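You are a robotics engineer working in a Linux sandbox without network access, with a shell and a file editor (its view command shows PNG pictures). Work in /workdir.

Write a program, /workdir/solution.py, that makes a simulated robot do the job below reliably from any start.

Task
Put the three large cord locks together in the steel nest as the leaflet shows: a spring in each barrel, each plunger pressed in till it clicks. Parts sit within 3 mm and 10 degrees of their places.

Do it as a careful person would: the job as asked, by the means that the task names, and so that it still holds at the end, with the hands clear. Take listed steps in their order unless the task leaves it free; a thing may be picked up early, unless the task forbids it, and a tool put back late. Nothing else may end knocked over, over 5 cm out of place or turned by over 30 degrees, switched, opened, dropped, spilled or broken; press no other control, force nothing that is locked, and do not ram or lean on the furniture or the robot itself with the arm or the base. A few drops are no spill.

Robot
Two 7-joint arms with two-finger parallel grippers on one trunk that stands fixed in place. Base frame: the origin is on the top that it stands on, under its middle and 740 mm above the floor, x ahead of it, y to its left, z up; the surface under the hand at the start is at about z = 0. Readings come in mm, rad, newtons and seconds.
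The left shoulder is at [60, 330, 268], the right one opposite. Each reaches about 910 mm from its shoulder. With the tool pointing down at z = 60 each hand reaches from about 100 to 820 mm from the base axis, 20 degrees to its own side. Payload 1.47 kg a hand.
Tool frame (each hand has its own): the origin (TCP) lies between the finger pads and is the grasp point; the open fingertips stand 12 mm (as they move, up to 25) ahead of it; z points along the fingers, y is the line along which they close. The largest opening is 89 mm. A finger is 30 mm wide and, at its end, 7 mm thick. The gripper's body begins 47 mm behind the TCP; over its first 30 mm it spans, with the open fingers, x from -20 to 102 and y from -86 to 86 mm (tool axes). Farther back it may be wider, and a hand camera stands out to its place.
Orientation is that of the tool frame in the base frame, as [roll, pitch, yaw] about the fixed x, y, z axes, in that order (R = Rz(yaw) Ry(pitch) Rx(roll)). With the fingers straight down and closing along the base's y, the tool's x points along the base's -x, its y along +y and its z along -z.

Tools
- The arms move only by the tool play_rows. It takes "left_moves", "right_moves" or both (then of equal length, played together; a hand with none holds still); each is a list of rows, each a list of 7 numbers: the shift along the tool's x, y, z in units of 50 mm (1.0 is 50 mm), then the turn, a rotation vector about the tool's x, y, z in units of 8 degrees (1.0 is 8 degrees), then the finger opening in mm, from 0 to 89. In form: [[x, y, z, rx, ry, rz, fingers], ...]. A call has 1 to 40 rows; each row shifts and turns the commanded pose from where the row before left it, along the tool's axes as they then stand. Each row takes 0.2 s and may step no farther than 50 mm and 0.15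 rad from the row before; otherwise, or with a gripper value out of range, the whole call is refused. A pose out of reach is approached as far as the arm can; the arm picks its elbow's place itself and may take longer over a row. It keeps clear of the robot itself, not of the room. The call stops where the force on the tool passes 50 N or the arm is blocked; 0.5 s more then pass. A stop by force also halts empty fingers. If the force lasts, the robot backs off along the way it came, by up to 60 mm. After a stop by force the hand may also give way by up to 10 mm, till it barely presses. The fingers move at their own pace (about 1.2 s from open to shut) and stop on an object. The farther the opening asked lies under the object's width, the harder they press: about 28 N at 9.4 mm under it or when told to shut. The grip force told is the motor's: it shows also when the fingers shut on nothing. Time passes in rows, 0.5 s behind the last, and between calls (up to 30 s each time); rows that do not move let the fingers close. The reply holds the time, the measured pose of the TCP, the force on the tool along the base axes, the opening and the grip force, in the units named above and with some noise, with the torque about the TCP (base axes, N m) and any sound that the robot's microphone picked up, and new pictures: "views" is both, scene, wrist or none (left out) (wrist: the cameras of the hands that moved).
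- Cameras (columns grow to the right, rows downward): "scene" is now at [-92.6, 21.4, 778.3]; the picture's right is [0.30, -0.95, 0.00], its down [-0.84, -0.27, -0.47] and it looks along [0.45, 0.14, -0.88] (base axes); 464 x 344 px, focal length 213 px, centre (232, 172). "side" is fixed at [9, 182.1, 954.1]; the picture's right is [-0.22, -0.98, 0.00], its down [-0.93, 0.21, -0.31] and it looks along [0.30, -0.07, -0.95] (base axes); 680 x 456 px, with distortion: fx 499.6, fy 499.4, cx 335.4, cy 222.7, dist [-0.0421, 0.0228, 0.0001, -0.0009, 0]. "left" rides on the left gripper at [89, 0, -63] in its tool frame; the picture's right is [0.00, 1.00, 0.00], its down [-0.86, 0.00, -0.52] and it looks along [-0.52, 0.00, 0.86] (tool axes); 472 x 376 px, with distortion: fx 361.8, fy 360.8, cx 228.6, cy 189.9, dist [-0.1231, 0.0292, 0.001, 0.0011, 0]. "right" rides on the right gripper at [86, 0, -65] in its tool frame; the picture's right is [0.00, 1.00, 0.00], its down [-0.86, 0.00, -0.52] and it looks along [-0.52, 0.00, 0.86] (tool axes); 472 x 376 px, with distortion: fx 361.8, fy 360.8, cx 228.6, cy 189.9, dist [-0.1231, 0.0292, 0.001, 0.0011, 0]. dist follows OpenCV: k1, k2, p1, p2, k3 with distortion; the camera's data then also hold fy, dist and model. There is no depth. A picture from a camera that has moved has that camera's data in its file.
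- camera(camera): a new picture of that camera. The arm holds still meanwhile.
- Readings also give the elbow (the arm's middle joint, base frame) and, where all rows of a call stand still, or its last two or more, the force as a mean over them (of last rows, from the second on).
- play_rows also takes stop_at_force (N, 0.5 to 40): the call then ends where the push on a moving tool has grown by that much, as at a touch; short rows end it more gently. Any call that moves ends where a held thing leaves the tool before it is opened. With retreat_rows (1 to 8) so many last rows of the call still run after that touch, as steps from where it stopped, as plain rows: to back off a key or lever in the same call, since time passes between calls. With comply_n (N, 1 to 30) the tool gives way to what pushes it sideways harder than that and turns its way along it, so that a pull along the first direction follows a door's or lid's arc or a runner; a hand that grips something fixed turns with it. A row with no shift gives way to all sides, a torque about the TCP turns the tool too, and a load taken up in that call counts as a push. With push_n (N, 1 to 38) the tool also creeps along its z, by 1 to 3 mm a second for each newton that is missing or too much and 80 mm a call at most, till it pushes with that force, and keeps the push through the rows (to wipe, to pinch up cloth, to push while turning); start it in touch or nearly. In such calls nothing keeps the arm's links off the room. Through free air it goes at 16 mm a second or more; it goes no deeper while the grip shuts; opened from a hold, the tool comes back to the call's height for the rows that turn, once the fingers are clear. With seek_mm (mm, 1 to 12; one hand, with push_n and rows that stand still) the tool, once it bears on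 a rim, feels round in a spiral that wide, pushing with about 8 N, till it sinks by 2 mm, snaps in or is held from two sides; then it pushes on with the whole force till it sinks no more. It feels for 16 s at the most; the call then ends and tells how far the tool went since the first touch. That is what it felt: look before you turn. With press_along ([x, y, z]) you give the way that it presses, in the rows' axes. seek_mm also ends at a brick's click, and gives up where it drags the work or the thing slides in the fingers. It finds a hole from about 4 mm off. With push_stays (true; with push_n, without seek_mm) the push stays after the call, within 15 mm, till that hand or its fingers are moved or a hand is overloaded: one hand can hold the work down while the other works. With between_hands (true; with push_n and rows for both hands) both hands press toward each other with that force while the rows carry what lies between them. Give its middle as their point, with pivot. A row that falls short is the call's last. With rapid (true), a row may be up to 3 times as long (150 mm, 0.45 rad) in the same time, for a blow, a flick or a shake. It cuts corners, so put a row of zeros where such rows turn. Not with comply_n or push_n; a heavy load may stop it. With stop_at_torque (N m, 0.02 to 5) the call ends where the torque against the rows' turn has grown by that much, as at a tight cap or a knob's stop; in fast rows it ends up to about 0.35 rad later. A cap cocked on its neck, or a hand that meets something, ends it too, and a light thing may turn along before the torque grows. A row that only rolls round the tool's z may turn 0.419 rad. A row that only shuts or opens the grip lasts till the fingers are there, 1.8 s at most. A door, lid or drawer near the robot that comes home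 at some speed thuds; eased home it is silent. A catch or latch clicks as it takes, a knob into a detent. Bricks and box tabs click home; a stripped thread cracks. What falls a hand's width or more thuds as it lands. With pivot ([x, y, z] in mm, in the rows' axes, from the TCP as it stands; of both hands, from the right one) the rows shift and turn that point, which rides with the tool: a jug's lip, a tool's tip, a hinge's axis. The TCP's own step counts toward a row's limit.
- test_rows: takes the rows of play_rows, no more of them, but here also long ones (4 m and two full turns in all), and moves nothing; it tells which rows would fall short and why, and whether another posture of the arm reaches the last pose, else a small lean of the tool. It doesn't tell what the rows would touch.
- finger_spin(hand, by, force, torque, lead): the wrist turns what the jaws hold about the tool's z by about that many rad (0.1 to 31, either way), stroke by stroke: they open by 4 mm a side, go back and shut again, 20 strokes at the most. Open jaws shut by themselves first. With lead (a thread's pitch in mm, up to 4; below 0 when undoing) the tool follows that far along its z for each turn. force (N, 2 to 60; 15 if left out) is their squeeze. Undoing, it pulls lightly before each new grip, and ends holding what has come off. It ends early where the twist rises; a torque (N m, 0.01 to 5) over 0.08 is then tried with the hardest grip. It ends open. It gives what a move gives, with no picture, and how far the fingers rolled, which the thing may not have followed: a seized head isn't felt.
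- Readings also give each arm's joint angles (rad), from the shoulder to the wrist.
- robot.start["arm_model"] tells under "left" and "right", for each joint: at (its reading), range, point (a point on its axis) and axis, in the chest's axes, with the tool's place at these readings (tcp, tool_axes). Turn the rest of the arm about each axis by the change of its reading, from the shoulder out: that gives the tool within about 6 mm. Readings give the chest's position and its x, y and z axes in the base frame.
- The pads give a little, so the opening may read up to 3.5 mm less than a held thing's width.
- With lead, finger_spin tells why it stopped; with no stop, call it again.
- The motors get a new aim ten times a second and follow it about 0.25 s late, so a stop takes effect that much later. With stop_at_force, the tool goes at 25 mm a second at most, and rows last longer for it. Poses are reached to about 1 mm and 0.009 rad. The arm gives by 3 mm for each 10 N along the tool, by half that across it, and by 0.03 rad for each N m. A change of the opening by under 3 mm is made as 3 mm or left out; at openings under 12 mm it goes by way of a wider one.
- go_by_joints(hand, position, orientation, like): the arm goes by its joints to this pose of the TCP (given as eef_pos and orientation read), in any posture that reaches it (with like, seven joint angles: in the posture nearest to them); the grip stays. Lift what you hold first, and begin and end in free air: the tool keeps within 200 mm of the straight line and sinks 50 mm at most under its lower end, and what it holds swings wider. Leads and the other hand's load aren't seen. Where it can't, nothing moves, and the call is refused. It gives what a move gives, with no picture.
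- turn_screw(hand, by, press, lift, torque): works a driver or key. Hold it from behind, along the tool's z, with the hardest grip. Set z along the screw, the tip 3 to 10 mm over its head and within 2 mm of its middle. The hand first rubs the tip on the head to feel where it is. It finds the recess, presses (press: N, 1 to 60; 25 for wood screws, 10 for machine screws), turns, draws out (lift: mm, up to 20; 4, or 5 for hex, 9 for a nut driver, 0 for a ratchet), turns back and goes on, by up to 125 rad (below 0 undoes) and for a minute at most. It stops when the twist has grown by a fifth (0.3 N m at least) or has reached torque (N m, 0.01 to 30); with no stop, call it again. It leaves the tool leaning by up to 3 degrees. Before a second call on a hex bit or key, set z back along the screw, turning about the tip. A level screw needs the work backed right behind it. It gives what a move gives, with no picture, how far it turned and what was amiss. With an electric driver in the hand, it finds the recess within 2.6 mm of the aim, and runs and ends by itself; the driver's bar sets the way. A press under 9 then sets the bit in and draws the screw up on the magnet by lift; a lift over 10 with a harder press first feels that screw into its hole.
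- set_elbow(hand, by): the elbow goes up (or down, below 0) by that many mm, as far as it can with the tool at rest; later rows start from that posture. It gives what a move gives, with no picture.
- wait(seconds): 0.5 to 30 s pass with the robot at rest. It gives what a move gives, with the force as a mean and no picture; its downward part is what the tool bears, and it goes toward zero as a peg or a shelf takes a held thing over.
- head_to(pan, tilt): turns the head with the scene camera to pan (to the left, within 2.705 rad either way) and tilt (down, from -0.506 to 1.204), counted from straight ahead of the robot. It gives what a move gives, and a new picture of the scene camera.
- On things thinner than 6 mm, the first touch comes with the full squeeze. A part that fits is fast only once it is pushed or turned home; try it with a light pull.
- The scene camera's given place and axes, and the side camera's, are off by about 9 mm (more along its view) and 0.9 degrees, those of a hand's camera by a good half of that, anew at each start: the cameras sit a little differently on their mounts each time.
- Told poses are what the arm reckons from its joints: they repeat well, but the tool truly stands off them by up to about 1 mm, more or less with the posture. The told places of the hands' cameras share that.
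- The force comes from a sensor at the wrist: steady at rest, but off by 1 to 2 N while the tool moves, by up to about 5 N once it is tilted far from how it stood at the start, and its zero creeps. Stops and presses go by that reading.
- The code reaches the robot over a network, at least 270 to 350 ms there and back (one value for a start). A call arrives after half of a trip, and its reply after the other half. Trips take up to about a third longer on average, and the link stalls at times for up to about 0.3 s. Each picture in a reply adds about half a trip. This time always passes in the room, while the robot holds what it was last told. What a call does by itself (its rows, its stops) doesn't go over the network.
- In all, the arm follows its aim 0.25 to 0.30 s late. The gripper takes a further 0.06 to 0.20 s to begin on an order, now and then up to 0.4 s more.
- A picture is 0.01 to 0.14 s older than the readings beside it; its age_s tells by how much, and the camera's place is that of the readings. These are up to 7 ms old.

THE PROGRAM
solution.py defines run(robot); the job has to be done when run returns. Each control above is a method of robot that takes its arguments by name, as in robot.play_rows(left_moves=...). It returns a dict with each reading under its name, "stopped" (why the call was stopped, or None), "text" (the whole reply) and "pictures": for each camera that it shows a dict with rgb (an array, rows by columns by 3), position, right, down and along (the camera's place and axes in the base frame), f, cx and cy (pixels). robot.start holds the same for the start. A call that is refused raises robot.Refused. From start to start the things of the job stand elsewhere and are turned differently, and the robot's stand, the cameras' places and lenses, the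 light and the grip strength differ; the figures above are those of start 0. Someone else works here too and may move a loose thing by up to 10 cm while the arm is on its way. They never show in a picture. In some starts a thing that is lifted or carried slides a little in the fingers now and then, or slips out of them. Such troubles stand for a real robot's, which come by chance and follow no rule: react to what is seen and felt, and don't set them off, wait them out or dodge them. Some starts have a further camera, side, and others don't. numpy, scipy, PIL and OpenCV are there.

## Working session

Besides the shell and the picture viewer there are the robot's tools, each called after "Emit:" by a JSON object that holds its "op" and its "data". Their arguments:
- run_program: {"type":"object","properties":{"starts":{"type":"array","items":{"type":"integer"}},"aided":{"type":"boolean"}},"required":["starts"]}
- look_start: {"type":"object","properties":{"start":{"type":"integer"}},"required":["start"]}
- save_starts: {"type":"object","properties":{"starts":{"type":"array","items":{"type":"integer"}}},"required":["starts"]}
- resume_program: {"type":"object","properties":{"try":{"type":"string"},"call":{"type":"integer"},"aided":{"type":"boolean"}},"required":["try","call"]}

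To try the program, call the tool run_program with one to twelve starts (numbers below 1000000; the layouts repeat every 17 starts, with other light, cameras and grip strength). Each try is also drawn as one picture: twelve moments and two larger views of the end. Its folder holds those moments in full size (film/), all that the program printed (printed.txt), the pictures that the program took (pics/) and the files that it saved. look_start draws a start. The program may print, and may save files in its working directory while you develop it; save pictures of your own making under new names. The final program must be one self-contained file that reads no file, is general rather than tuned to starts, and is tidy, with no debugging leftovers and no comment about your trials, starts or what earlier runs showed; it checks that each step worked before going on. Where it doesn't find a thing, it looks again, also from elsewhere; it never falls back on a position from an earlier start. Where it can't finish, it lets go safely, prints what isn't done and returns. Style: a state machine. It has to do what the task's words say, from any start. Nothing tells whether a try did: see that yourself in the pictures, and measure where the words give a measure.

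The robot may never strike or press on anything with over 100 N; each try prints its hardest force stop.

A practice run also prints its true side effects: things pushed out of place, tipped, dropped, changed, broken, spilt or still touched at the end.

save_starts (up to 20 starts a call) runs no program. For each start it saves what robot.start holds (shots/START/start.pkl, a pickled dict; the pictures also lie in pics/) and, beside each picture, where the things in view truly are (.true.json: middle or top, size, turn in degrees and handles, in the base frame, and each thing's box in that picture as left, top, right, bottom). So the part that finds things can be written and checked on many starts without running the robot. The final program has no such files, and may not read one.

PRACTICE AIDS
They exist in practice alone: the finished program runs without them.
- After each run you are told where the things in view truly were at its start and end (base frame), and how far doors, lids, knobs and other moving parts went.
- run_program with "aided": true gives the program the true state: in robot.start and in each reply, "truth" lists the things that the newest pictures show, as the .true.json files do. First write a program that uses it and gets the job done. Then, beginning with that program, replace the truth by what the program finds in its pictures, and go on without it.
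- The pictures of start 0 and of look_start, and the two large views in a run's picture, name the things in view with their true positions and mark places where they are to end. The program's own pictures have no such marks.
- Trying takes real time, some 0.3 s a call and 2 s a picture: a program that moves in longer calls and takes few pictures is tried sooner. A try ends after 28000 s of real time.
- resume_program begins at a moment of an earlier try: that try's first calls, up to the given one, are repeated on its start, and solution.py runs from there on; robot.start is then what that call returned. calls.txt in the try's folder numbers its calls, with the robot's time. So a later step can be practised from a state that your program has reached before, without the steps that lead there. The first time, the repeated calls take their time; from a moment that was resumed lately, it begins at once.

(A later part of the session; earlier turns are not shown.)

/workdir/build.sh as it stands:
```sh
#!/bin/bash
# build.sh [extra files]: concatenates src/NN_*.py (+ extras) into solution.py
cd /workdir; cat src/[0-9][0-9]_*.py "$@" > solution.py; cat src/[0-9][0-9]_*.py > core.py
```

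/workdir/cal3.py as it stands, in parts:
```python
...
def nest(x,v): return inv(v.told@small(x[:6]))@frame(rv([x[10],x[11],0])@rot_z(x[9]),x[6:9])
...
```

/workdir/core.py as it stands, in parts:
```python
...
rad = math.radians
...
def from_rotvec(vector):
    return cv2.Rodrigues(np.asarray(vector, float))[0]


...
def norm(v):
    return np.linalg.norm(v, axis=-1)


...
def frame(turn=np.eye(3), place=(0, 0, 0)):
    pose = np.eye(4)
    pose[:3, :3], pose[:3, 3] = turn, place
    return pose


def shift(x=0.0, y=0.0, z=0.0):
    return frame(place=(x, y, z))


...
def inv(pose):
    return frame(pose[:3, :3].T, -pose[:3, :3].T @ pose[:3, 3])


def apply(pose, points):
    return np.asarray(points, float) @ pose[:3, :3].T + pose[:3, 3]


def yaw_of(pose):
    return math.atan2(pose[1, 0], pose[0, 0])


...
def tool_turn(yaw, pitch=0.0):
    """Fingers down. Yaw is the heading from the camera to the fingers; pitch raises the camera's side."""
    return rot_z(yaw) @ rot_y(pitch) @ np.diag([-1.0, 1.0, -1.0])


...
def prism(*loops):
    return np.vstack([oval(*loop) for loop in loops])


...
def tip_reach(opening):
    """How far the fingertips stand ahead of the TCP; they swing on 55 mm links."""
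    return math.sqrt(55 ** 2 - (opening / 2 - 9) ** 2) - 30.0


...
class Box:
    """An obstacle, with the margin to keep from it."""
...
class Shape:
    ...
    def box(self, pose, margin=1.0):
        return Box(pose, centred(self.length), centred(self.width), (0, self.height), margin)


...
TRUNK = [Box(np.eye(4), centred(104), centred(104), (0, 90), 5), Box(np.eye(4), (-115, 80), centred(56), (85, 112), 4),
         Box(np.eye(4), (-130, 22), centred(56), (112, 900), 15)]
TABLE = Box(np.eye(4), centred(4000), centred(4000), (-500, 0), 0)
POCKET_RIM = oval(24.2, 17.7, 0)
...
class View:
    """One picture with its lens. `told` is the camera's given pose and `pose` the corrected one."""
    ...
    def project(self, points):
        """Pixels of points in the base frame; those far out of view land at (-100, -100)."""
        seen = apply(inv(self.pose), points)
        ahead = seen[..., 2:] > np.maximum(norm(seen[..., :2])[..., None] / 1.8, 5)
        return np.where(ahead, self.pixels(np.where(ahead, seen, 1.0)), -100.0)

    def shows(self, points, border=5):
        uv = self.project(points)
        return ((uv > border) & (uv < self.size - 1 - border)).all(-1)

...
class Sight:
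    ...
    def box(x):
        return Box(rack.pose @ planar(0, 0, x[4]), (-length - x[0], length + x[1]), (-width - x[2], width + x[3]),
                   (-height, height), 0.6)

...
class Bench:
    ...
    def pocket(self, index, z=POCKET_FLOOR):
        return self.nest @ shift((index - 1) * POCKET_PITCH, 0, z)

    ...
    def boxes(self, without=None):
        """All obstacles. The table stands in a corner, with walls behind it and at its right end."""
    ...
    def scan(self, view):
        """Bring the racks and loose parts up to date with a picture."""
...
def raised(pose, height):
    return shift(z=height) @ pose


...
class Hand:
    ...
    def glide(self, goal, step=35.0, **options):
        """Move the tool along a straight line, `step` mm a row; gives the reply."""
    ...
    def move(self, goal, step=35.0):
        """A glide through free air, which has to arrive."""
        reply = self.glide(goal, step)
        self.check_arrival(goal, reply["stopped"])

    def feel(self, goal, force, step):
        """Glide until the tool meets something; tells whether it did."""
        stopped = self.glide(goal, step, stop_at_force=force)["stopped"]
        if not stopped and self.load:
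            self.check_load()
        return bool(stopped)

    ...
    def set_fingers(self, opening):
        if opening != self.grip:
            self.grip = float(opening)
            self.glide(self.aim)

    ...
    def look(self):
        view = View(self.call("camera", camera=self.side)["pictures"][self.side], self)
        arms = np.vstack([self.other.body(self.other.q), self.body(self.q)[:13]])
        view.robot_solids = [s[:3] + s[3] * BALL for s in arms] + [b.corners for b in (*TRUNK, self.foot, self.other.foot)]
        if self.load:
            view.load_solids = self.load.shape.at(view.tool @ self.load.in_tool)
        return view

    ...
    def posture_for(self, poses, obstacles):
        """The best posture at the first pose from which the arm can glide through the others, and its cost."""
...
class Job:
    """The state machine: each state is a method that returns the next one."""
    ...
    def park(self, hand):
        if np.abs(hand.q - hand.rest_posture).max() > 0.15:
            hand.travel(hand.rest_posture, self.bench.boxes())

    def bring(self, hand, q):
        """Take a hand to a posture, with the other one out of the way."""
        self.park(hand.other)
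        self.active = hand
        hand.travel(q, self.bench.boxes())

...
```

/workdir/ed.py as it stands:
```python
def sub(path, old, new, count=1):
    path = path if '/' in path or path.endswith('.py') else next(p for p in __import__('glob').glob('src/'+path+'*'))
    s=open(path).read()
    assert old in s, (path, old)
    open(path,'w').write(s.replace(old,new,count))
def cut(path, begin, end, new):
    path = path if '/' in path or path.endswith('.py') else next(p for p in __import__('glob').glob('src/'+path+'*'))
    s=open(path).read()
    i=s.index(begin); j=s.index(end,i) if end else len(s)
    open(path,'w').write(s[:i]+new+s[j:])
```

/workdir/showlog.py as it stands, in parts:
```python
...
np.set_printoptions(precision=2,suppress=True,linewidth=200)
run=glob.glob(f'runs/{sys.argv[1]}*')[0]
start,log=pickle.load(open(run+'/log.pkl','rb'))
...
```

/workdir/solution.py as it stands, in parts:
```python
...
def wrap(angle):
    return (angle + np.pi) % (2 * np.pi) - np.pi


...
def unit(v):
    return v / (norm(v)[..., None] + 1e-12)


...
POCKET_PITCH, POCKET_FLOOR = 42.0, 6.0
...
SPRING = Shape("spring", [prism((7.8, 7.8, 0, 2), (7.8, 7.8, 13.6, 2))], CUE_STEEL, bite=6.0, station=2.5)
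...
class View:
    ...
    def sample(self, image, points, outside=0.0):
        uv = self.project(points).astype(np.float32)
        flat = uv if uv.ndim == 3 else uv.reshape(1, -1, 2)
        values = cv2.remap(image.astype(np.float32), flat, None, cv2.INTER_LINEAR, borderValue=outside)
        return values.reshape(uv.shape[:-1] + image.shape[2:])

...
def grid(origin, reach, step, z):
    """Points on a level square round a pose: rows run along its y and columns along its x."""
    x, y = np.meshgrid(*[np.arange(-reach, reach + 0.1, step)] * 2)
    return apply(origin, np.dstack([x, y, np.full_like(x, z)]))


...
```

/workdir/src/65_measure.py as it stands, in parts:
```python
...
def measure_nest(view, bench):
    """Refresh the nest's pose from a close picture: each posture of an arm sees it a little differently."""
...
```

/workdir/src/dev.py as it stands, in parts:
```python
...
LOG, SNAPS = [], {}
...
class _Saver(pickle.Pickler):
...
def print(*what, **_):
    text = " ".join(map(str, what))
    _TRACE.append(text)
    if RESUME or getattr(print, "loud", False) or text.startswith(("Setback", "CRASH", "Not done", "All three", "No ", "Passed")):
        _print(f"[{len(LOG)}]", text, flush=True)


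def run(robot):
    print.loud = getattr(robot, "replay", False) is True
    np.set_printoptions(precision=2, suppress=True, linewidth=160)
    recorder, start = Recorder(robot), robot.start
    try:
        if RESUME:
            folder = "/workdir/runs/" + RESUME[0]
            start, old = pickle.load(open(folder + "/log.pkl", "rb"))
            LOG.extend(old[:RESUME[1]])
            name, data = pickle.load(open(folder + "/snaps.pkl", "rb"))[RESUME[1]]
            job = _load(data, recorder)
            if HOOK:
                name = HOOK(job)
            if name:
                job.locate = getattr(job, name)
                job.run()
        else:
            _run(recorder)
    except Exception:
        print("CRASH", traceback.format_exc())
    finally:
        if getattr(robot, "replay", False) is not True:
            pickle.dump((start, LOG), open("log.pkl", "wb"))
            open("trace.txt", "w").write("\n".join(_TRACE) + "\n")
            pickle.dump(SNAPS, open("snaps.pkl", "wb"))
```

View /workdir/v/m.png

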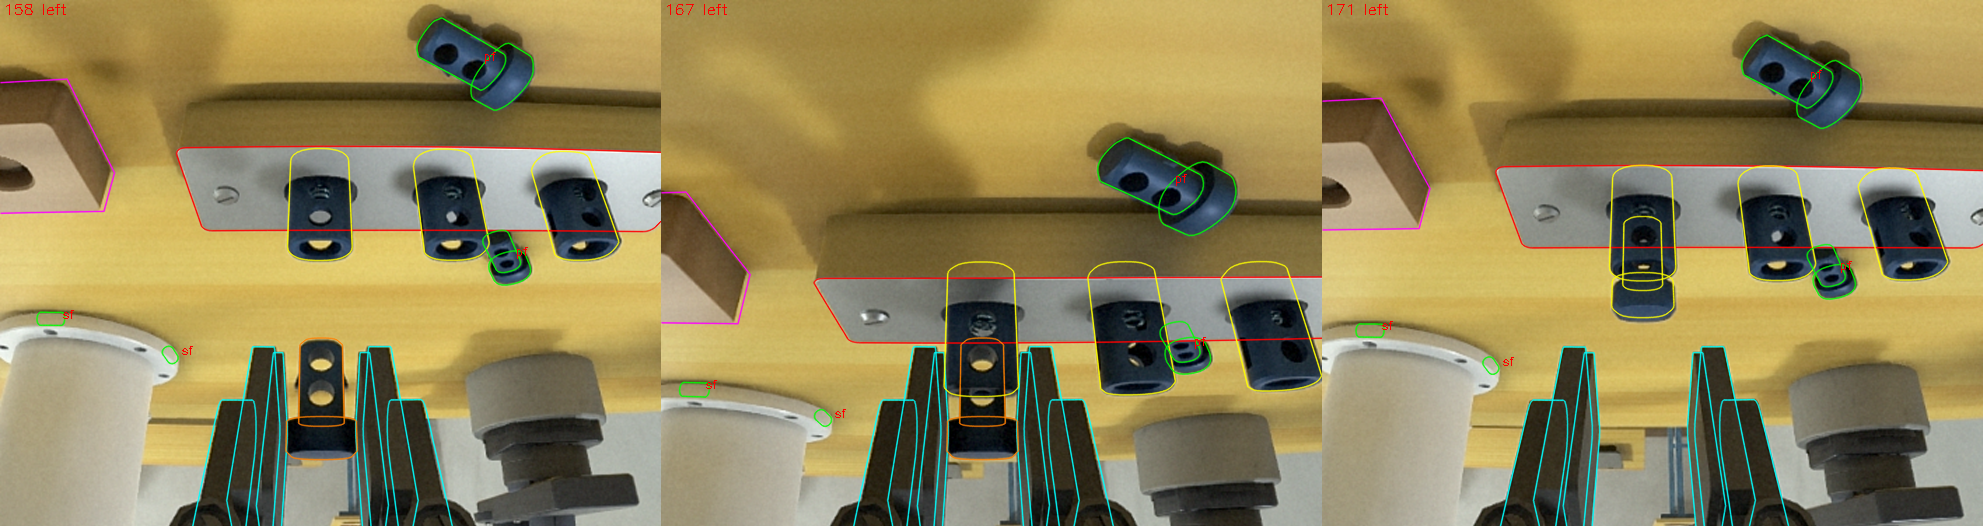

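```bash
cd /workdir && head -60 runs/014_start4/printed.txt | cut -c1-400; grep -h -A1 "^== survey" runs/014_start{5,12}/printed.txt | cut -c1-700
```

```text
== locate call 0 t=0
== survey call 2 t=3
Setback in survey: no free way for the left arm
== recover call 2 t=3
== locate call 2 t=3
== survey call 7 t=12
Setback in survey: no free way for the left arm
== recover call 7 t=12
== locate call 7 t=12
== survey call 12 t=22
Setback in survey: no hand can look at (38, -329)
== recover call 15 t=28
== locate call 15 t=28
== survey call 20 t=37
Setback in survey: the nest or the leaflet does not show
== recover call 32 t=62
== locate call 32 t=62
== survey call 37 t=72
Setback in survey: no hand can look at (38, -325)
== recover call 40 t=77
== locate call 40 t=77
== survey call 45 t=86
Setback in survey: the nest or the leaflet does not show
== recover call 54 t=104
== locate call 54 t=104
== survey call 59 t=114
   loose: plunger (flat) at (208, -11); barrel (upright) at (182, 123); spring (upright) at (180, -332); plunger (flat) at (192, -271); barrel (upright) at (356, -184); plunger (flat) at (201, -160); spring (upright) at (166, -101); barrel (upright) at (164, -186); spring (upright) at (309, -251) puzzles [[67.0, 264.0, 7.0], [62.0, -267.0, 7.0], [124.0, -327.0, 7.0], [61.0, -393.0, 7.0], [124.0, -
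== approach call 77 t=159 left barrel (upright) at (164, -186) cost 1.0/0.5 tilt 15 pocket 0
== take call 82 t=170
grip 14.9 0.0 [-0.23  0.3   0.15] [-0.1  0.   0.2]
== carry call 86 t=178
load 0.76 [-0.42 -0.12  0.29] [ 0.11 -0.25  0.28] 14.9
nest [0.   0.05 0.09]
== insert call 90 t=183
insert True [-0.29  0.05 10.17] [-0.2  0.2 -0.2]
   leaned [-0.19 -0.05  7.07] [-1.7 -0.3  0.5]
insert True [ 0.29 -0.03 -0.33] [0.2 0.1 0.3]
== check_seat call 99 t=197
seat -1.0 0.9
== approach call 100 t=197 left barrel (upright) at (356, -184) cost 0.2/0.0 tilt 0 pocket 1
== take call 103 t=202
grip 14.9 0.0 [ 0.11 -0.27  0.07] [ 0.  -0.2 -0.4]
== carry call 107 t=210
load 0.77 [-0.55  0.02  0.04] [-0.04 -0.2  -0.06] 14.9
nest [0.   0.07 0.26]
== insert call 109 t=211
insert True [-0.14 -0.    0.26] [ 0.  -0.2  0.1]
== check_seat call 115 t=222
seat -0.6 0.86
== approach call 116 t=222 left barrel (upright) at (182, 123) cost 1.3/0.5 tilt 15 pocket 2
== take call 119 t=228
grip 14.9 0.0 [ 0.21 -0.02  0.36] [ 0.1 -0.1 -0.4]
== carry call 123 t=236
load 0.73 [-0.38 -0.08 -0.28] [0.15 0.57 0.  ] 14.9
nest [0.23 0.01 0.18]
== insert call 126 t=240
insert True [-0.17 -0.21  0.1 ] [0.  0.  0.2]
== check_seat call 132 t=251
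seat 0.0 0.84
== approach call 133 t=251 left spring (upright) at (308, -251) cost 0.4/0.0 tilt 0 pocket 0
== survey call 2 t=3
   loose: barrel (upright) at (448, 341); barrel (upright) at (194, 271); barrel (upright) at (252, 440); spring (upright) at (191, -83); plunger (flat) at (167, -41); plunger (flat) at (194, 83); plunger (flat) at (300, 125); spring (upright) at (322, 198); spring (upright) at (260, 221) puzzles [[168.0, -31.0, 7.0], [68.0, 265.0, 7.0], [292.0, -26.0, 7.0], [57.0, -266.0, 7.0], [292.0, -27.0, 7.0]]
--
== survey call 2 t=3
   loose: barrel (upright) at (500, 456); barrel (upright) at (307, 337); spring (upright) at (436, -198); spring (upright) at (449, -156); plunger (flat) at (323, 67); barrel (upright) at (281, 125); plunger (flat) at (438, 129); spring (upright) at (282, 195); plunger (flat) at (458, 207) puzzles [[451.0, -161.0, 7.0]]
```

```bash
cd /workdir && python - <<'E'
from ed import *
sub('60',"[b.corners for b in (*TRUNK, self.foot, self.other.foot)]","[box.corners for box in TRUNK]\n        view.robot_solids += [apply(shift(*hand.arm.shoulder[:2]), solid) for hand in (self, self.other) for solid in ARM_FOOT]")
sub('25','TABLE = Box(','ARM_FOOT = [prism((136, 136, 0, 2), (136, 136, 14, 2)), prism((110, 110, 0, 2), (110, 110, 230, 2))]\nTABLE = Box(')
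E
grep -n "robot_solids" src/*.py; for n in 1 14 18 31 35; do echo == $n; python - <<E
import json,glob
seen=set()
for f in glob.glob('shots/$n/pics/*.true.json'):
    d=json.load(open(f))
    for t in (d if isinstance(d,list) else d.get('things',d)):
        if 'spring' in t['name']: seen.add(str({k:v for k,v in t.items() if k!='box'}))
print('\n'.join(seen))
E
done
```

```text
src/30_view.py:16:        self.robot_solids, self.load_solids = [], []
src/40_find.py:19:    return grey * ~view.mask(view.robot_solids + view.finger_solids(), 3 if view.hand else 1)
src/50_bench.py:53:        return [*view.finger_solids(), *view.robot_solids, *view.load_solids, np.vstack(panels),
src/60_hand.py:139:        view.robot_solids = [s[:3] + s[3] * BALL for s in arms] + [box.corners for box in TRUNK]
src/60_hand.py:140:        view.robot_solids += [apply(shift(*hand.arm.shoulder[:2]), solid) for hand in (self, self.other) for solid in ARM_FOOT]
src/80_job.py:91:        view.robot_solids = [s[:3] + s[3] * BALL for hand in self.hands for s in hand.body(hand.q)]
src/80_job.py:92:        view.robot_solids += [box.corners for box in TRUNK[:2]]
== 1

== 14
{'name': 'large lock spring', 'centre': [288.0, -138.0, 7.0], 'size': [8.0, 8.0, 14.0], 'yaw': 162.0, 'tilt': 0, 'foot_top_z': [0.0, 14.0]}
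{'name': 'large lock spring', 'centre': [408.0, -185.0, 13.0], 'size': [8.0, 8.0, 14.0], 'yaw': 42.0, 'tilt': 0, 'foot_top_z': [6.0, 20.0]}
{'name': 'large lock spring', 'centre': [467.0, -130.0, 7.0], 'size': [8.0, 8.0, 14.0], 'yaw': -158.0, 'tilt': 0, 'foot_top_z': [0.0, 14.0]}
== 18
{'name': 'large lock spring', 'centre': [346.0, -380.0, 7.0], 'size': [8.0, 8.0, 14.0], 'yaw': 33.0, 'tilt': 0, 'foot_top_z': [0.0, 14.0]}
== 31
{'name': 'large lock spring', 'centre': [467.0, -130.0, 7.0], 'size': [8.0, 8.0, 14.0], 'yaw': -158.0, 'tilt': 0, 'foot_top_z': [0.0, 14.0]}
{'name': 'large lock spring', 'centre': [288.0, -138.0, 7.0], 'size': [8.0, 8.0, 14.0], 'yaw': 162.0, 'tilt': 0, 'foot_top_z': [0.0, 14.0]}
{'name': 'large lock spring', 'centre': [408.0, -185.0, 13.0], 'size': [8.0, 8.0, 14.0], 'yaw': 42.0, 'tilt': 0, 'foot_top_z': [6.0, 20.0]}
== 35
{'name': 'large lock spring', 'centre': [346.0, -380.0, 7.0], 'size': [8.0, 8.0, 14.0], 'yaw': 33.0, 'tilt': 0, 'foot_top_z': [0.0, 14.0]}
```

Emit:
{"op": "look_start", "data": {"start": 14}}

```text
time_s: 0.0
left_eef_pos: [386.7, 62.1, 283.0]
left_orientation: [-3.138, -0.002, -3.14]
left_force: [0.0, 0.0, 0.0]
left_ft_torque: [0.0, 0.0, 0.0]
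left_gripper_width: 88.9
left_grip_force: 0.1
left_joint angles: [0.613, -0.188, 0.066, 2.084, 0.017, 1.244, -2.466]
left_elbow: [55.0, 329.0, 566.1]
right_eef_pos: [383.4, -258.9, 295.0]
right_orientation: [-3.14, 0.0, -3.139]
right_force: [0.0, 0.0, 0.0]
right_ft_torque: [0.0, 0.0, 0.0]
right_gripper_width: 88.9
right_grip_force: 0.1
right_joint angles: [1.084, -0.677, -0.651, 2.302, -0.396, 1.419, -2.532]
right_elbow: [18.0, -478.0, 523.1]
chest position: [0.1, 0.1, 267.8]
chest axes: [[1.0, 0.0004, 0.0], [-0.0004, 1.0, 0.0], [0.0, 0.0, 1.0]]
head pan, tilt: [-0.278, 1.012]
pictures: runs/015_start14/pics/000_scene.png, runs/015_start14/pics/000_right.png, runs/015_start14/pics/000_left.png, runs/015_start14/pics/000_side.png
```

```bash
cd /workdir && python - <<'E'
import cv2,pickle,numpy as np
from core import *
ims=[]
for n,p in ((14,(408,-185,20)),(31,(408,-185,20)),(1,(258,-175,20)),(18,(258,-175,20))):
    st=pickle.load(open(f'shots/{n}/start.pkl','rb'))
    for cam in ('right','left'):
        v=View(st['pictures'][cam])
        if v.shows(np.array([p]),20).all():
            u=v.project(np.array([p]))[0].astype(int)
            im=np.pad(v.rgb.astype(np.uint8),((80,80),(80,80),(0,0)))[u[1]:u[1]+160,u[0]:u[0]+160]
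            ims.append(cv2.resize(im,None,fx=3,fy=3,interpolation=cv2.INTER_CUBIC)); print(n,cam); break
cv2.imwrite('v/m.png',np.hstack(ims)[...,::-1])
E
```

```text
14 right
31 right
```

View /workdir/v/m.png

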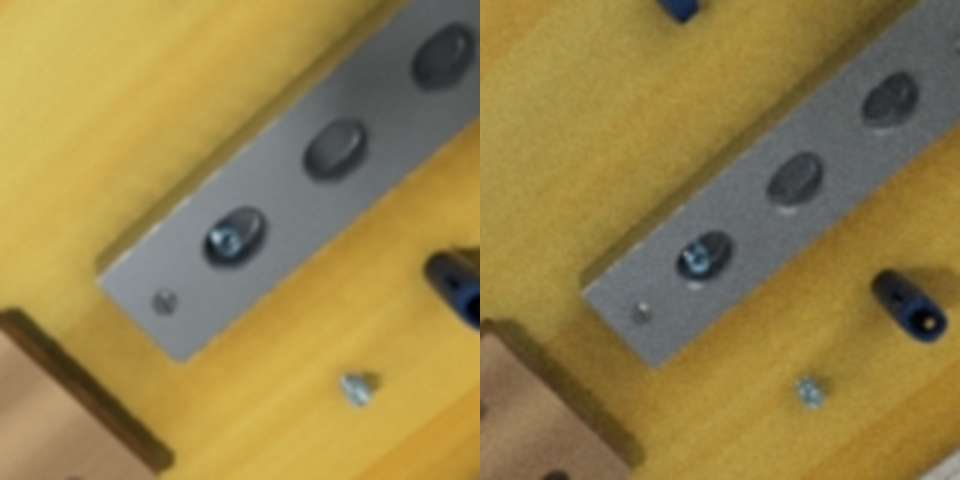

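```bash
cd /workdir && cat > src/h0.py <<'E'

_choose = Job.choose
def _stop(self):
    buffer = io.BytesIO()
    _Saver(buffer).dump(self)
    SNAPS[len(LOG)] = ("choose", buffer.getvalue())
    print("No more after call", len(LOG), "; ".join(map(str, self.bench.loose)), np.round(self.bench.puzzles).tolist())
Job.choose = _stop
E
./build.sh src/dev.py src/h0.py
```

```text
(no output)
```

Emit:
{"op": "run_program", "data": {"starts": [14,1], "aided": true}}

```text
start 14: the program ran to its end; ended at 36 s after 21 calls; force stops 0; side effects: none; picture: runs/016_start14/film.png
truly, at the start (base frame, mm): large lock barrel middle [423.0, -102.0, 18.0], turned 57.0 degrees; large lock spring middle [288.0, -138.0, 7.0], turned 162.0 degrees; large lock barrel middle [235.0, 77.0, 18.0], turned 81.0 degrees; large lock spring middle [408.0, -185.0, 13.0], turned 42.0 degrees; large lock barrel middle [212.0, -121.0, 18.0], turned 20.0 degrees; large lock spring middle [467.0, -130.0, 7.0], turned -158.0 degrees; large lock plunger middle [346.0, -67.0, 6.0], turned 153.0 degrees; large lock plunger middle [583.0, -370.0, 6.0], turned 146.0 degrees; large lock plunger middle [309.0, -194.0, 6.0], turned 45.0 degrees; leaflet middle [549.0, 23.0, 133.0], turned -45.0 degrees; barrel rack middle [250.0, -12.0, 9.0], turned -45.0 degrees; plunger rack middle [518.0, -281.0, 9.0], turned -45.0 degrees
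truly, at the end (base frame, mm): large lock barrel middle [423.0, -102.0, 18.0], turned 57.0 degrees; large lock spring middle [288.0, -138.0, 7.0], turned 162.0 degrees; large lock barrel middle [235.0, 77.0, 18.0], turned 81.0 degrees; large lock spring middle [408.0, -185.0, 13.0], turned 42.0 degrees; large lock barrel middle [212.0, -121.0, 18.0], turned 20.0 degrees; large lock spring middle [467.0, -130.0, 7.0], turned -158.0 degrees; large lock plunger middle [346.0, -67.0, 6.0], turned 153.0 degrees; large lock plunger middle [309.0, -194.0, 6.0], turned 45.0 degrees; plunger rack middle [518.0, -281.0, 9.0], turned -45.0 degrees; barrel rack middle [250.0, -12.0, 9.0], turned -45.0 degrees; leaflet middle [549.0, 23.0, 133.0], turned -45.0 degrees
[21] No more after call 21 barrel (upright) at (212, -122); barrel (upright) at (235, 77); plunger (flat) at (582, -370); barrel (upright) at (423, -102); plunger (flat) at (345, -67); plunger (flat) at (309, -195); spring (upright) at (287, -138); spring (upright) at (466, -130) [[432.0, -173.0, 7.0], [399.0, -283.0, 7.0]]

start 1: the program ran to its end; ended at 39 s after 20 calls; force stops 0; side effects: none; picture: runs/016_start1/film.png
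truly, at the start (base frame, mm): large lock barrel middle [210.0, 85.0, 18.0], turned -123.0 degrees; large lock barrel middle [159.0, -127.0, 18.0], turned -19.0 degrees; large lock barrel middle [120.0, 51.0, 18.0], turned 155.0 degrees; large lock plunger middle [334.0, 31.0, 6.0], turned 153.0 degrees; large lock plunger middle [346.0, -219.0, 6.0], turned -141.0 degrees; large lock plunger middle [216.0, -55.0, 6.0], turned -106.0 degrees; leaflet middle [496.0, -208.0, 133.0], turned -89.0 degrees; barrel rack middle [268.0, 15.0, 9.0], turned -90.0 degrees; plunger rack middle [268.0, -365.0, 9.0], turned -90.0 degrees
truly, at the end (base frame, mm): large lock barrel middle [210.0, 85.0, 18.0], turned -123.0 degrees; large lock spring middle [309.0, -486.0, 7.0], turned -2.0 degrees; large lock barrel middle [159.0, -127.0, 18.0], turned -19.0 degrees; large lock spring middle [261.0, -176.0, 13.0], turned 27.0 degrees; large lock barrel middle [120.0, 51.0, 18.0], turned 155.0 degrees; large lock plunger middle [334.0, 31.0, 6.0], turned 153.0 degrees; large lock plunger middle [346.0, -219.0, 6.0], turned -141.0 degrees; large lock plunger middle [216.0, -55.0, 6.0], turned -106.0 degrees; plunger rack middle [268.0, -365.0, 9.0], turned -90.0 degrees; barrel rack middle [268.0, 15.0, 9.0], turned -90.0 degrees; leaflet middle [496.0, -208.0, 133.0], turned -89.0 degrees
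[20] No more after call 20 plunger (flat) at (334, 30); barrel (upright) at (120, 50); barrel (upright) at (208, 86); spring (upright) at (346, -381); spring (upright) at (307, -488); plunger (flat) at (216, -56); barrel (upright) at (157, -125); plunger (flat) at (346, -218) [[265.0, -176.0, 7.0], [261.0, -181.0, 7.0], [260.0, -168.0, 7.0]]
```

```bash
cd /workdir && cat > src/h2.py <<'E'

RESUME = ("016_start14", 21)


def corner_pose(apex, yaw, pitch, opening, roll=0.0):
    turn = from_rotvec(roll * np.array([math.cos(yaw), math.sin(yaw), 0])) @ tool_turn(yaw, pitch)
    return frame(turn, apex - turn @ [-math.copysign(15, pitch), 0, tip_reach(opening)])


def HOOK(job):
    bench, hand = job.bench, job.hands[1]
    job.park(hand.other)
    obstacles = hand.obstacles(bench.boxes())
    top = bench.pocket(1, 20)[:3, 3]
    best = []
    for yaw in (90, -90):
        yaw = yaw_of(bench.nest) + rad(yaw)
        pose = corner_pose(top, yaw, rad(45), 9)
        q, cost = hand.posture_for([raised(pose, 40), pose], obstacles)
        best.append((cost, yaw, q))
        print(yaw, cost)
    cost, yaw, q = min(best, key=lambda b: b[0])
    job.bring(hand, q)
    hand.set_fingers(9)
    bench.scan(hand.look())
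    for opening, u in ((9, 21), (0, 0), (6, 0), (7.8, 0), (9, 0), (10, 0), (12, 0)):
        top = apply(bench.pocket(1, 20), (u, 0, 0))
        hand.move(raised(corner_pose(top, yaw, rad(45), 9), 6))
        hand.set_fingers(20)
        hand.set_fingers(opening)
        pose = corner_pose(top, yaw, rad(45), hand.opening)
        hand.move(raised(pose, 4))
        hit = hand.feel(raised(pose, -10), 2.5, 0.8)
        first = bench.nest[:3, :3].T @ (hand.pose - pose)[:3, 3]
        hand.glide(raised(hand.aim, -3))
        print(opening, u, hand.opening, hit, first, bench.nest[:3, :3].T @ (hand.pose - pose)[:3, 3], bench.nest[:3, :3].T @ hand.force)
        if opening == 7.8:
            hand.look()
        hand.move(raised(pose, 6))
E
./build.sh src/dev.py src/h2.py
```

```text
(no output)
```

Emit:
{"op": "resume_program", "data": {"try": "016_start14", "call": 21}}

```text
start 14: the program ran to its end; ended at 117 s after 56 calls; force stops 0; side effects: none; picture: runs/017_start14/film.png
truly, at the start (base frame, mm): large lock barrel middle [423.0, -102.0, 18.0], turned 57.0 degrees; large lock spring middle [288.0, -138.0, 7.0], turned 162.0 degrees; large lock barrel middle [235.0, 77.0, 18.0], turned 81.0 degrees; large lock spring middle [408.0, -185.0, 13.0], turned 42.0 degrees; large lock barrel middle [212.0, -121.0, 18.0], turned 20.0 degrees; large lock spring middle [467.0, -130.0, 7.0], turned -158.0 degrees; large lock plunger middle [346.0, -67.0, 6.0], turned 153.0 degrees; large lock plunger middle [583.0, -370.0, 6.0], turned 146.0 degrees; large lock plunger middle [309.0, -194.0, 6.0], turned 45.0 degrees; leaflet middle [549.0, 23.0, 133.0], turned -45.0 degrees; barrel rack middle [250.0, -12.0, 9.0], turned -45.0 degrees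; plunger rack middle [518.0, -281.0, 9.0], turned -45.0 degrees
truly, at the end (base frame, mm): large lock barrel middle [423.0, -102.0, 18.0], turned 57.0 degrees; large lock spring middle [288.0, -138.0, 7.0], turned 162.0 degrees; large lock barrel middle [235.0, 77.0, 18.0], turned 81.0 degrees; large lock spring middle [408.0, -185.0, 13.0], turned 42.0 degrees; large lock barrel middle [212.0, -121.0, 18.0], turned 20.0 degrees; large lock spring middle [467.0, -130.0, 7.0], turned -158.0 degrees; large lock plunger middle [346.0, -67.0, 6.0], turned 153.0 degrees; large lock plunger middle [309.0, -194.0, 6.0], turned 45.0 degrees; plunger rack middle [518.0, -281.0, 9.0], turned -45.0 degrees; barrel rack middle [250.0, -12.0, 9.0], turned -45.0 degrees; leaflet middle [549.0, 23.0, 133.0], turned -45.0 degrees
[23] 0.7875864822639712 1.1955726972954208
[23] -2.354006171325822 1.012335663942387
[33] 9 21 9.1 True [ 0.1  -0.29 -0.03] [ 0.03 -0.22 -0.13] [-1.56 -3.39  9.  ]
[40] 0 0 0.0 False [ 0.24  0.26 -8.74] [ 0.1   0.4  -9.14] [-1.84 -2.26  7.9 ]
[47] 6 0 5.7 True [-0.32  0.55 -3.33] [ 0.17  0.06 -5.53] [-2.19  1.06  2.  ]
[54] 7.8 0 7.6 True [ 0.24  0.2  -1.7 ] [ 0.38  0.76 -2.7 ] [-1.34 -0.07  5.  ]
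[62] 9 0 9.5 True [-0.04  0.53 -0.96] [ 0.31  0.89 -1.86] [-1.2  0.5  5.4]
[69] 10 0 9.5 True [ 0.31 -0.11 -0.74] [ 0.17  0.88 -1.74] [-1.27 -0.56  5.1 ]
[76] 12 0 11.8 True [ 0.1   0.29 -0.4 ] [ 0.52  0.44 -0.5 ] [-0.99 -2.12  8.2 ]
```

```bash
cd /workdir && cat > src/h2.py <<'E'

RESUME = ("016_start14", 21)


def corner_pose(apex, yaw, pitch, opening, roll=0.0):
    turn = from_rotvec(roll * np.array([math.cos(yaw), math.sin(yaw), 0])) @ tool_turn(yaw, pitch)
    return frame(turn, apex - turn @ [-math.copysign(15, pitch), 0, tip_reach(opening)])


def truth(job, pocket):
    for t in job.hands[0].readings.get("truth", []):
        p = apply(inv(job.bench.pocket(pocket, 0)), t["centre"])
        if "spring" in t["name"] and norm(p[:2]) < 40:
            print("   truth", p, t["tilt"])


def HOOK(job):
    bench, hand, pocket = job.bench, job.hands[1], 2
    job.park(hand.other)
    obstacles = hand.obstacles(bench.boxes())
    top = bench.pocket(pocket, 20)[:3, 3]
    best = []
    for yaw in (90, -90):
        yaw = yaw_of(bench.nest) + rad(yaw)
        pose = corner_pose(top, yaw, rad(45), 9)
        q, cost = hand.posture_for([raised(pose, 25), pose], obstacles)
        best.append((cost, yaw, q))
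    cost, yaw, q = min(best, key=lambda b: b[0])
    job.bring(hand, q)
    hand.set_fingers(30)
    bench.scan(hand.look())
    truth(job, pocket)
    def at(u, v, z, w):
        return corner_pose(apply(bench.pocket(pocket, 20), (u, v, z)), yaw, rad(45), w)
    def where(tag, w):
        print(tag, bench.nest[:3, :3].T @ (hand.pose - at(0, 0, 0, w))[:3, 3], bench.nest[:3, :3].T @ hand.force, hand.opening)
    hand.set_fingers(0)
    hand.move(at(2, 0, 4, 0))
    hand.feel(at(2, 0, -3, 0), 2.5, 0.8); where("on top", 0)
    hand.glide(raised(hand.aim, -1.2)); where("pressed", 0)
    hand.glide(shift(*bench.nest[:3, 0] * -2.3) @ hand.aim, 0.8); where("dragged", 0)
    hand.move(raised(hand.aim, 4), 2)
    hand.move(at(0, 0, 25, 0))
    hand.set_fingers(30)
    hand.look(); truth(job, pocket)
    hand.set_fingers(9.5)
    hand.move(at(0, 0, 4, 9)); where("above", 9)
    hand.feel(at(0, 0, -4, 9), 2.5, 0.8); where("down", 9)
    hand.glide(raised(hand.aim, -3)); where("pressed", 9)
    hand.look()
    hand.set_fingers(0); where("shut", 8)
    hand.look()
    hand.glide(raised(hand.aim, 25), 3); where("up", 8)
    hand.look(); truth(job, pocket)
E
./build.sh src/dev.py src/h2.py; cat > pics.py <<'E'
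"""pics.py RUN first last [scale cols [x0 y0 x1 y1]]: plain pictures of a log"""
import sys,pickle,glob,numpy as np,cv2
run=glob.glob(f'runs/{sys.argv[1]}*')[0]
start,log=pickle.load(open(run+'/log.pkl','rb'))
lo,hi=int(sys.argv[2]),int(sys.argv[3]); K=float(sys.argv[4]) if len(sys.argv)>4 else 1; C=int(sys.argv[5]) if len(sys.argv)>5 else 4
box=list(map(int,sys.argv[6:10])) or [0,0,472,376]
ims=[]
for i,(n,a,r) in enumerate(log,1):
    if lo<=i<=hi and n=='camera':
        im=np.ascontiguousarray(list(r['pictures'].values())[0]['rgb'][box[1]:box[3],box[0]:box[2],::-1]).astype(np.uint8)
        im=cv2.resize(im,None,fx=K,fy=K,interpolation=cv2.INTER_CUBIC); cv2.putText(im,str(i),(3,15),0,0.5,(0,0,255),1); ims.append(im)
while len(ims)%C: ims.append(ims[0]*0)
cv2.imwrite('v/m.png',np.vstack([np.hstack(ims[i:i+C]) for i in range(0,len(ims),C)]))
E
```

```text
(no output)
```

Emit:
{"op": "resume_program", "data": {"try": "016_start14", "call": 21, "aided": true}}

```text
start 14: the program ran to its end; ended at 70 s after 24 calls; force stops 0; side effects: none; picture: runs/018_start14/film.png
truly, at the start (base frame, mm): large lock barrel middle [423.0, -102.0, 18.0], turned 57.0 degrees; large lock spring middle [288.0, -138.0, 7.0], turned 162.0 degrees; large lock barrel middle [235.0, 77.0, 18.0], turned 81.0 degrees; large lock spring middle [408.0, -185.0, 13.0], turned 42.0 degrees; large lock barrel middle [212.0, -121.0, 18.0], turned 20.0 degrees; large lock spring middle [467.0, -130.0, 7.0], turned -158.0 degrees; large lock plunger middle [346.0, -67.0, 6.0], turned 153.0 degrees; large lock plunger middle [583.0, -370.0, 6.0], turned 146.0 degrees; large lock plunger middle [309.0, -194.0, 6.0], turned 45.0 degrees; leaflet middle [549.0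, 23.0, 133.0], turned -45.0 degrees; barrel rack middle [250.0, -12.0, 9.0], turned -45.0 degrees; plunger rack middle [518.0, -281.0, 9.0], turned -45.0 degrees
truly, at the end (base frame, mm): large lock barrel middle [423.0, -102.0, 18.0], turned 57.0 degrees; large lock spring middle [288.0, -138.0, 7.0], turned 162.0 degrees; large lock barrel middle [235.0, 77.0, 18.0], turned 81.0 degrees; large lock spring middle [404.0, -186.0, 13.0], turned 45.0 degrees; large lock barrel middle [212.0, -121.0, 18.0], turned 20.0 degrees; large lock spring middle [467.0, -130.0, 7.0], turned -158.0 degrees; large lock plunger middle [346.0, -67.0, 6.0], turned 153.0 degrees; large lock plunger middle [583.0, -370.0, 6.0], turned 146.0 degrees; large lock plunger middle [309.0, -194.0, 6.0], turned 45.0 degrees; plunger rack middle [518.0, -281.0, 9.0], turned -45.0 degrees; barrel rack middle [250.0, -12.0, 9.0], turned -45.0 degrees; leaflet middle [549.0, 23.0, 133.0], turned -45.0 degrees
[27]    truth [ 2.95  0.02 12.37] 0
[30] on top [ 1.95  0.49 -0.69] [0.  0.  0.5] 0.0
[31] pressed [ 1.8  -0.08 -0.69] [0.   0.71 2.8 ] 0.0
[32] dragged [ 0.39  0.07 -0.79] [ 1.06 -0.07  3.  ] 0.0
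[36]    truth [ 0.12 -2.8  12.37] 0
[38] above [-0.18  0.18  3.92] [0.07 0.07 0.5 ] 9.9
[39] down [-0.03  0.6  -1.38] [-0.   -0.28  1.  ] 9.5
[40] pressed [ 0.46  0.95 -2.08] [-1.2   0.21  5.6 ] 9.5
[42] shut [ 0.74  1.35 -2.65] [0.43 2.26 4.3 ] 0.0
[44]    [call 44 stopped: stopped in row 4 (right hand): the held thing left the tool; the commanded pose is now the measured one]
[44] up [ 0.04 -0.63  4.65] [0.   0.57 0.7 ] 0.0
[45]    truth [ 0.83 -3.51 12.37] 0
```

```bash
cd /workdir && python pics.py 018 22 45 2.2 3 110 130 370 376
```

```text
(no output)
```

View /workdir/v/m.png

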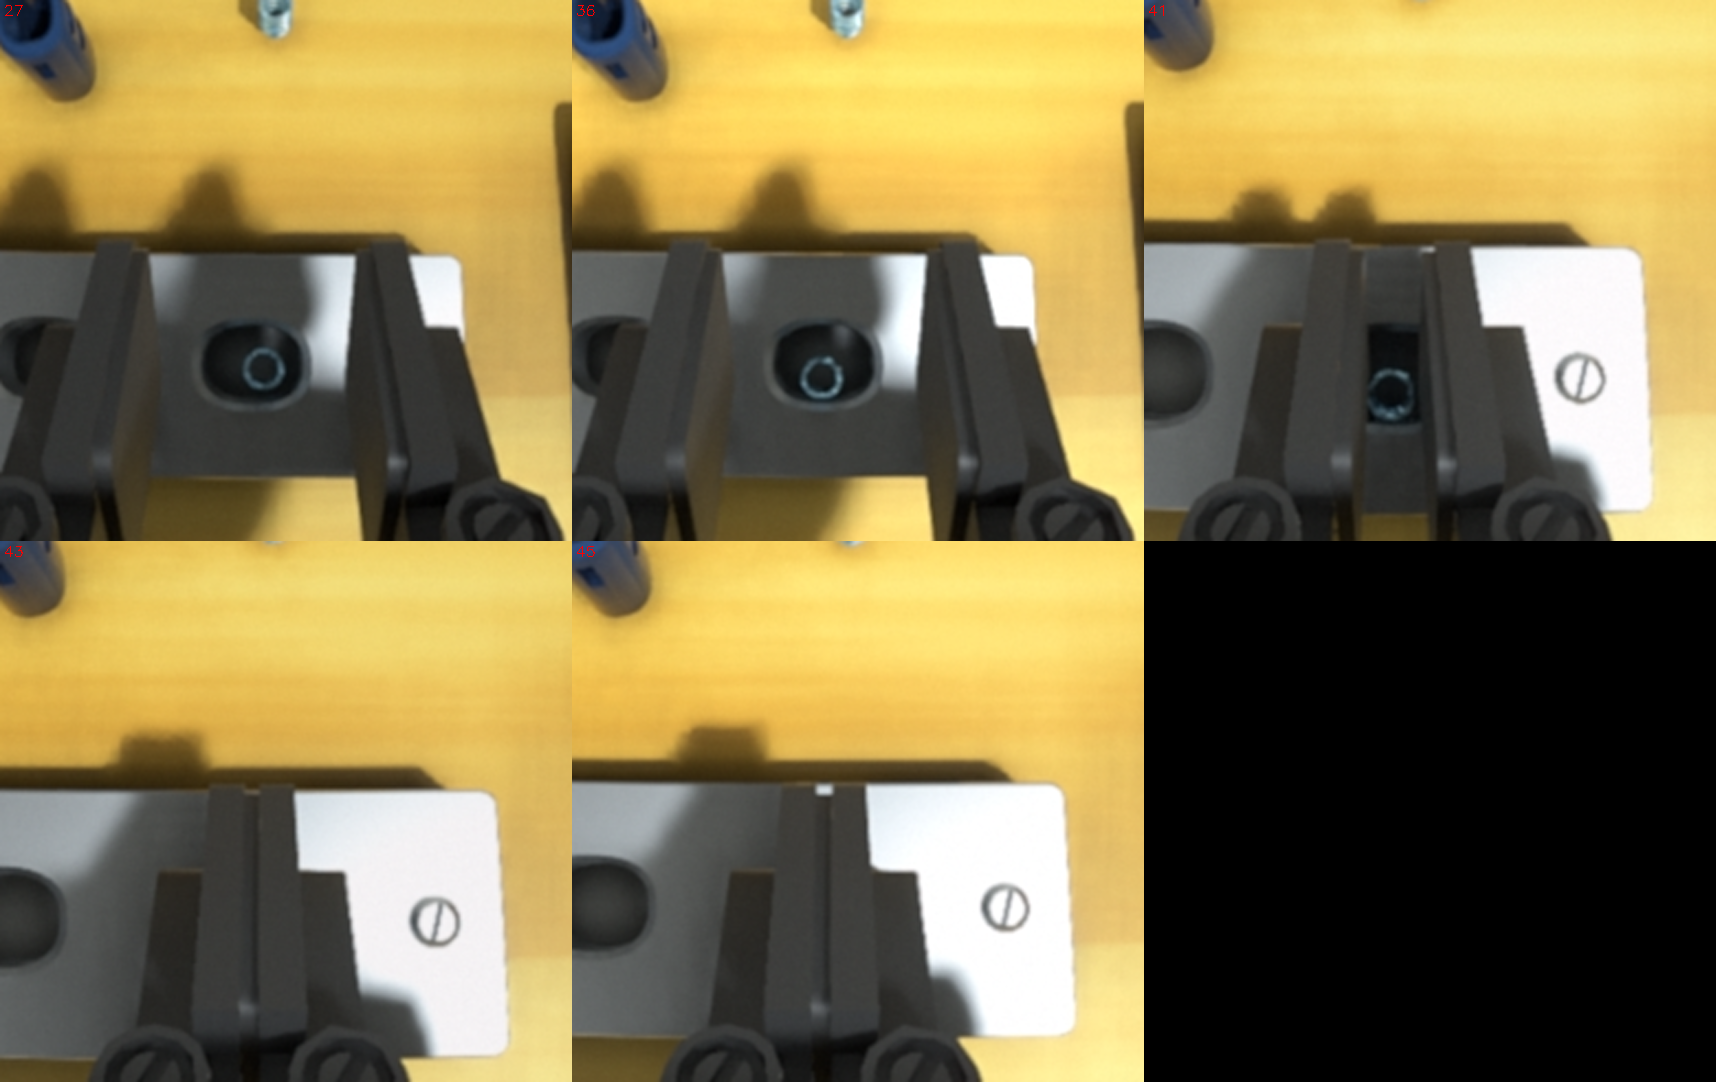

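```bash
cd /workdir && cat >> src/65_measure.py <<'E'
def find_ring(view, bench, pocket):
    """How clearly the top coil of a spring shows in a pocket, and where it is from the pocket's middle."""
    step, top = 0.25, bench.pocket(pocket, POCKET_FLOOR + SPRING.height - 0.4)
    points = grid(top, 13, step, 0)
    plan = view.sample(np.log(view.rgb @ np.float32([0, 0.5, 0.5]) + 8), points)
    x, y, _ = np.moveaxis(apply(inv(top), points), 2, 0)
    radius, heading = np.hypot(x, y), np.arctan2(y, x)
    ridges = []
    for middle in np.radians(np.arange(0, 360, 45)):
        sector = np.abs(wrap(heading - middle)) < rad(22.5)
        inside, coil, outside = (cv2.filter2D(plan, -1, band / band.sum())
                                 for band in (sector & (np.abs(radius - r) < 0.4) for r in (2.1, 3.4, 4.7)))
        ridges.append(coil - np.maximum(inside, outside))
    score = np.mean(np.clip(ridges, -0.4, 0.4), 0) * ((np.abs(x / 7.3) ** 2.5 + np.abs(y / 4.7) ** 2.5) < 1)
    best = np.unravel_index(score.argmax(), score.shape)
    return score[best], np.array([x[best], y[best], 0])


E
./build.sh src/dev.py; cat > t13.py <<'E'
import sys,pickle,glob,io,numpy as np,importlib.util
spec=importlib.util.spec_from_file_location('sol','solution.py'); S=importlib.util.module_from_spec(spec); sys.modules['sol']=S; spec.loader.exec_module(S)
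np.set_printoptions(precision=2,suppress=True,linewidth=200)
import cv2
ims=[]
for run in sys.argv[1:]:
    run=glob.glob('runs/'+run+'*')[0]
    start,log=pickle.load(open(run+'/log.pkl','rb'))
    snaps=pickle.load(open((run if not run.startswith('runs/018') else 'runs/016_start14')+'/snaps.pkl','rb'))
    k=min(k for k,(n,d) in snaps.items() if n=='choose')
    class U(pickle.Unpickler):
        def find_class(s,m,n): return getattr(S,n) if not m.startswith(('numpy','builtins','scipy','copyreg','_')) else super().find_class(m,n)
        def persistent_load(s,key): return None if key[0]=='@' else getattr(S,key)
    job=U(io.BytesIO(snaps[k][1])).load()
    for i,(n,a,r) in enumerate(log[:k+(20 if run.startswith('runs/018') else 0)],1):
        if n=='camera':
            h=job.hands[a['camera']=='right']; v=S.View(r['pictures'][a['camera']],h)
            out=[]
            for p in range(3):
                c=job.bench.pocket(p,20)[:3,3]; d=v.pose[:3,3]-c
                if S.norm(d)<300 and v.shows(c[None],30).all():
                    S.measure_nest(v,job.bench)
                    s,o=S.find_ring(v,job.bench,p); out.append(f'{s:.2f} {o[:2]} ({np.degrees(np.arccos(S.unit(d)[2])):.0f})')
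            if out: print(run,i,' | '.join(out))
E
python t13.py 018 016_start1 014_start4 014_start5 014_start12 010_start0 010_start2; ls -d runs/016*
```

```text
runs/018_start14 11 -0.00 [-13. -13.] (12) | -0.00 [-13. -13.] (6) | 0.11 [ 2. -1.] (12)
runs/018_start14 14 -0.00 [-13. -13.] (21) | -0.00 [-13. -13.] (32) | 0.12 [ 2.25 -1.  ] (42)
runs/018_start14 18 0.04 [-3.25  1.  ] (12) | 0.03 [-5.25  1.25] (5) | 0.25 [ 2.25 -1.  ] (12)
runs/018_start14 21 0.04 [-1.5  0. ] (40) | 0.08 [1.25 1.5 ] (30) | 0.27 [ 2.75 -1.25] (18)
runs/018_start14 27 -0.00 [-13. -13.] (28) | -0.00 [-13. -13.] (15) | 0.40 [ 2.5 -1. ] (3)
runs/018_start14 36 -0.00 [-13. -13.] (28) | -0.00 [-13. -13.] (15) | 0.40 [ 0. -3.] (3)
runs/018_start14 41 -0.00 [-13. -13.] (18) | 0.33 [-0.25 -2.75] (4)
runs/016_start14 11 -0.00 [-13. -13.] (12) | -0.00 [-13. -13.] (6) | 0.11 [ 2. -1.] (12)
runs/016_start14 14 -0.00 [-13. -13.] (21) | -0.00 [-13. -13.] (32) | 0.12 [ 2.25 -1.  ] (42)
runs/016_start14 18 0.04 [-3.25  1.  ] (12) | 0.03 [-5.25  1.25] (5) | 0.25 [ 2.25 -1.  ] (12)
runs/016_start14 21 0.04 [-1.5  0. ] (40) | 0.08 [1.25 1.5 ] (30) | 0.27 [ 2.75 -1.25] (18)
runs/014_start4 67 -0.00 [-13. -13.] (11) | -0.00 [-13. -13.] (5) | -0.00 [-13. -13.] (12)
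runs/014_start4 70 -0.00 [-13. -13.] (20) | -0.00 [-13. -13.] (31) | -0.00 [-13. -13.] (40)
runs/014_start4 74 0.03 [-3.  1.] (12) | 0.00 [-5.    1.25] (6) | -0.00 [-13. -13.] (13)
runs/014_start4 77 0.03 [-1.75  1.  ] (41) | 0.04 [1.75 1.5 ] (31) | 0.06 [-1.75  1.5 ] (19)
runs/014_start5 12 -0.00 [-13. -13.] (12) | -0.00 [-13. -13.] (6) | -0.00 [-13. -13.] (12)
runs/014_start5 15 -0.00 [-13. -13.] (20) | -0.00 [-13. -13.] (32) | -0.00 [-13. -13.] (41)
runs/014_start5 19 0.03 [-3.    1.25] (12) | 0.02 [-5.   1.5] (5) | -0.00 [-13. -13.] (11)
runs/014_start5 22 -0.00 [-13. -13.] (19) | -0.00 [-13. -13.] (31) | -0.00 [-13. -13.] (40)
runs/014_start12 12 0.00 [-13. -13.] (13) | -0.00 [-13. -13.] (6) | -0.00 [-13. -13.] (12)
runs/014_start12 15 -0.00 [-13. -13.] (15) | -0.00 [-13. -13.] (28) | -0.00 [-13. -13.] (38)
runs/014_start12 20 0.02 [-3.75  1.  ] (10) | -0.00 [-13. -13.] (5) | -0.00 [-13. -13.] (13)
runs/014_start12 23 -0.00 [-13. -13.] (19) | 0.02 [-1.    3.75] (31) | -0.00 [-13. -13.] (40)
runs/010_start0 12 -0.00 [-13. -13.] (11) | 0.01 [-5.5   2.75] (5) | -0.00 [-13. -13.] (12)
runs/010_start0 15 -0.00 [-13. -13.] (15) | -0.00 [-13. -13.] (27) | -0.00 [-13. -13.] (37)
runs/010_start0 18 0.04 [-3.   1.5] (12) | 0.01 [-5.   1.5] (5) | -0.00 [-13. -13.] (12)
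runs/010_start0 21 -0.00 [-13. -13.] (19) | 0.00 [-0.75  1.5 ] (31) | -0.00 [-13. -13.] (41)
runs/010_start2 14 -0.00 [-13. -13.] (13) | -0.00 [-13. -13.] (6) | -0.00 [-13. -13.] (12)
runs/010_start2 17 -0.00 [-13. -13.] (20) | 0.00 [-13. -13.] (32) | -0.00 [-13. -13.] (41)
runs/010_start2 20 -0.00 [-13. -13.] (12) | -0.00 [-13. -13.] (4) | -0.00 [-13. -13.] (12)
runs/010_start2 23 0.07 [-2.25  1.25] (40) | 0.07 [1.   1.25] (30) | 0.08 [-2.25  1.5 ] (16)
runs/016_start1
runs/016_start14
```

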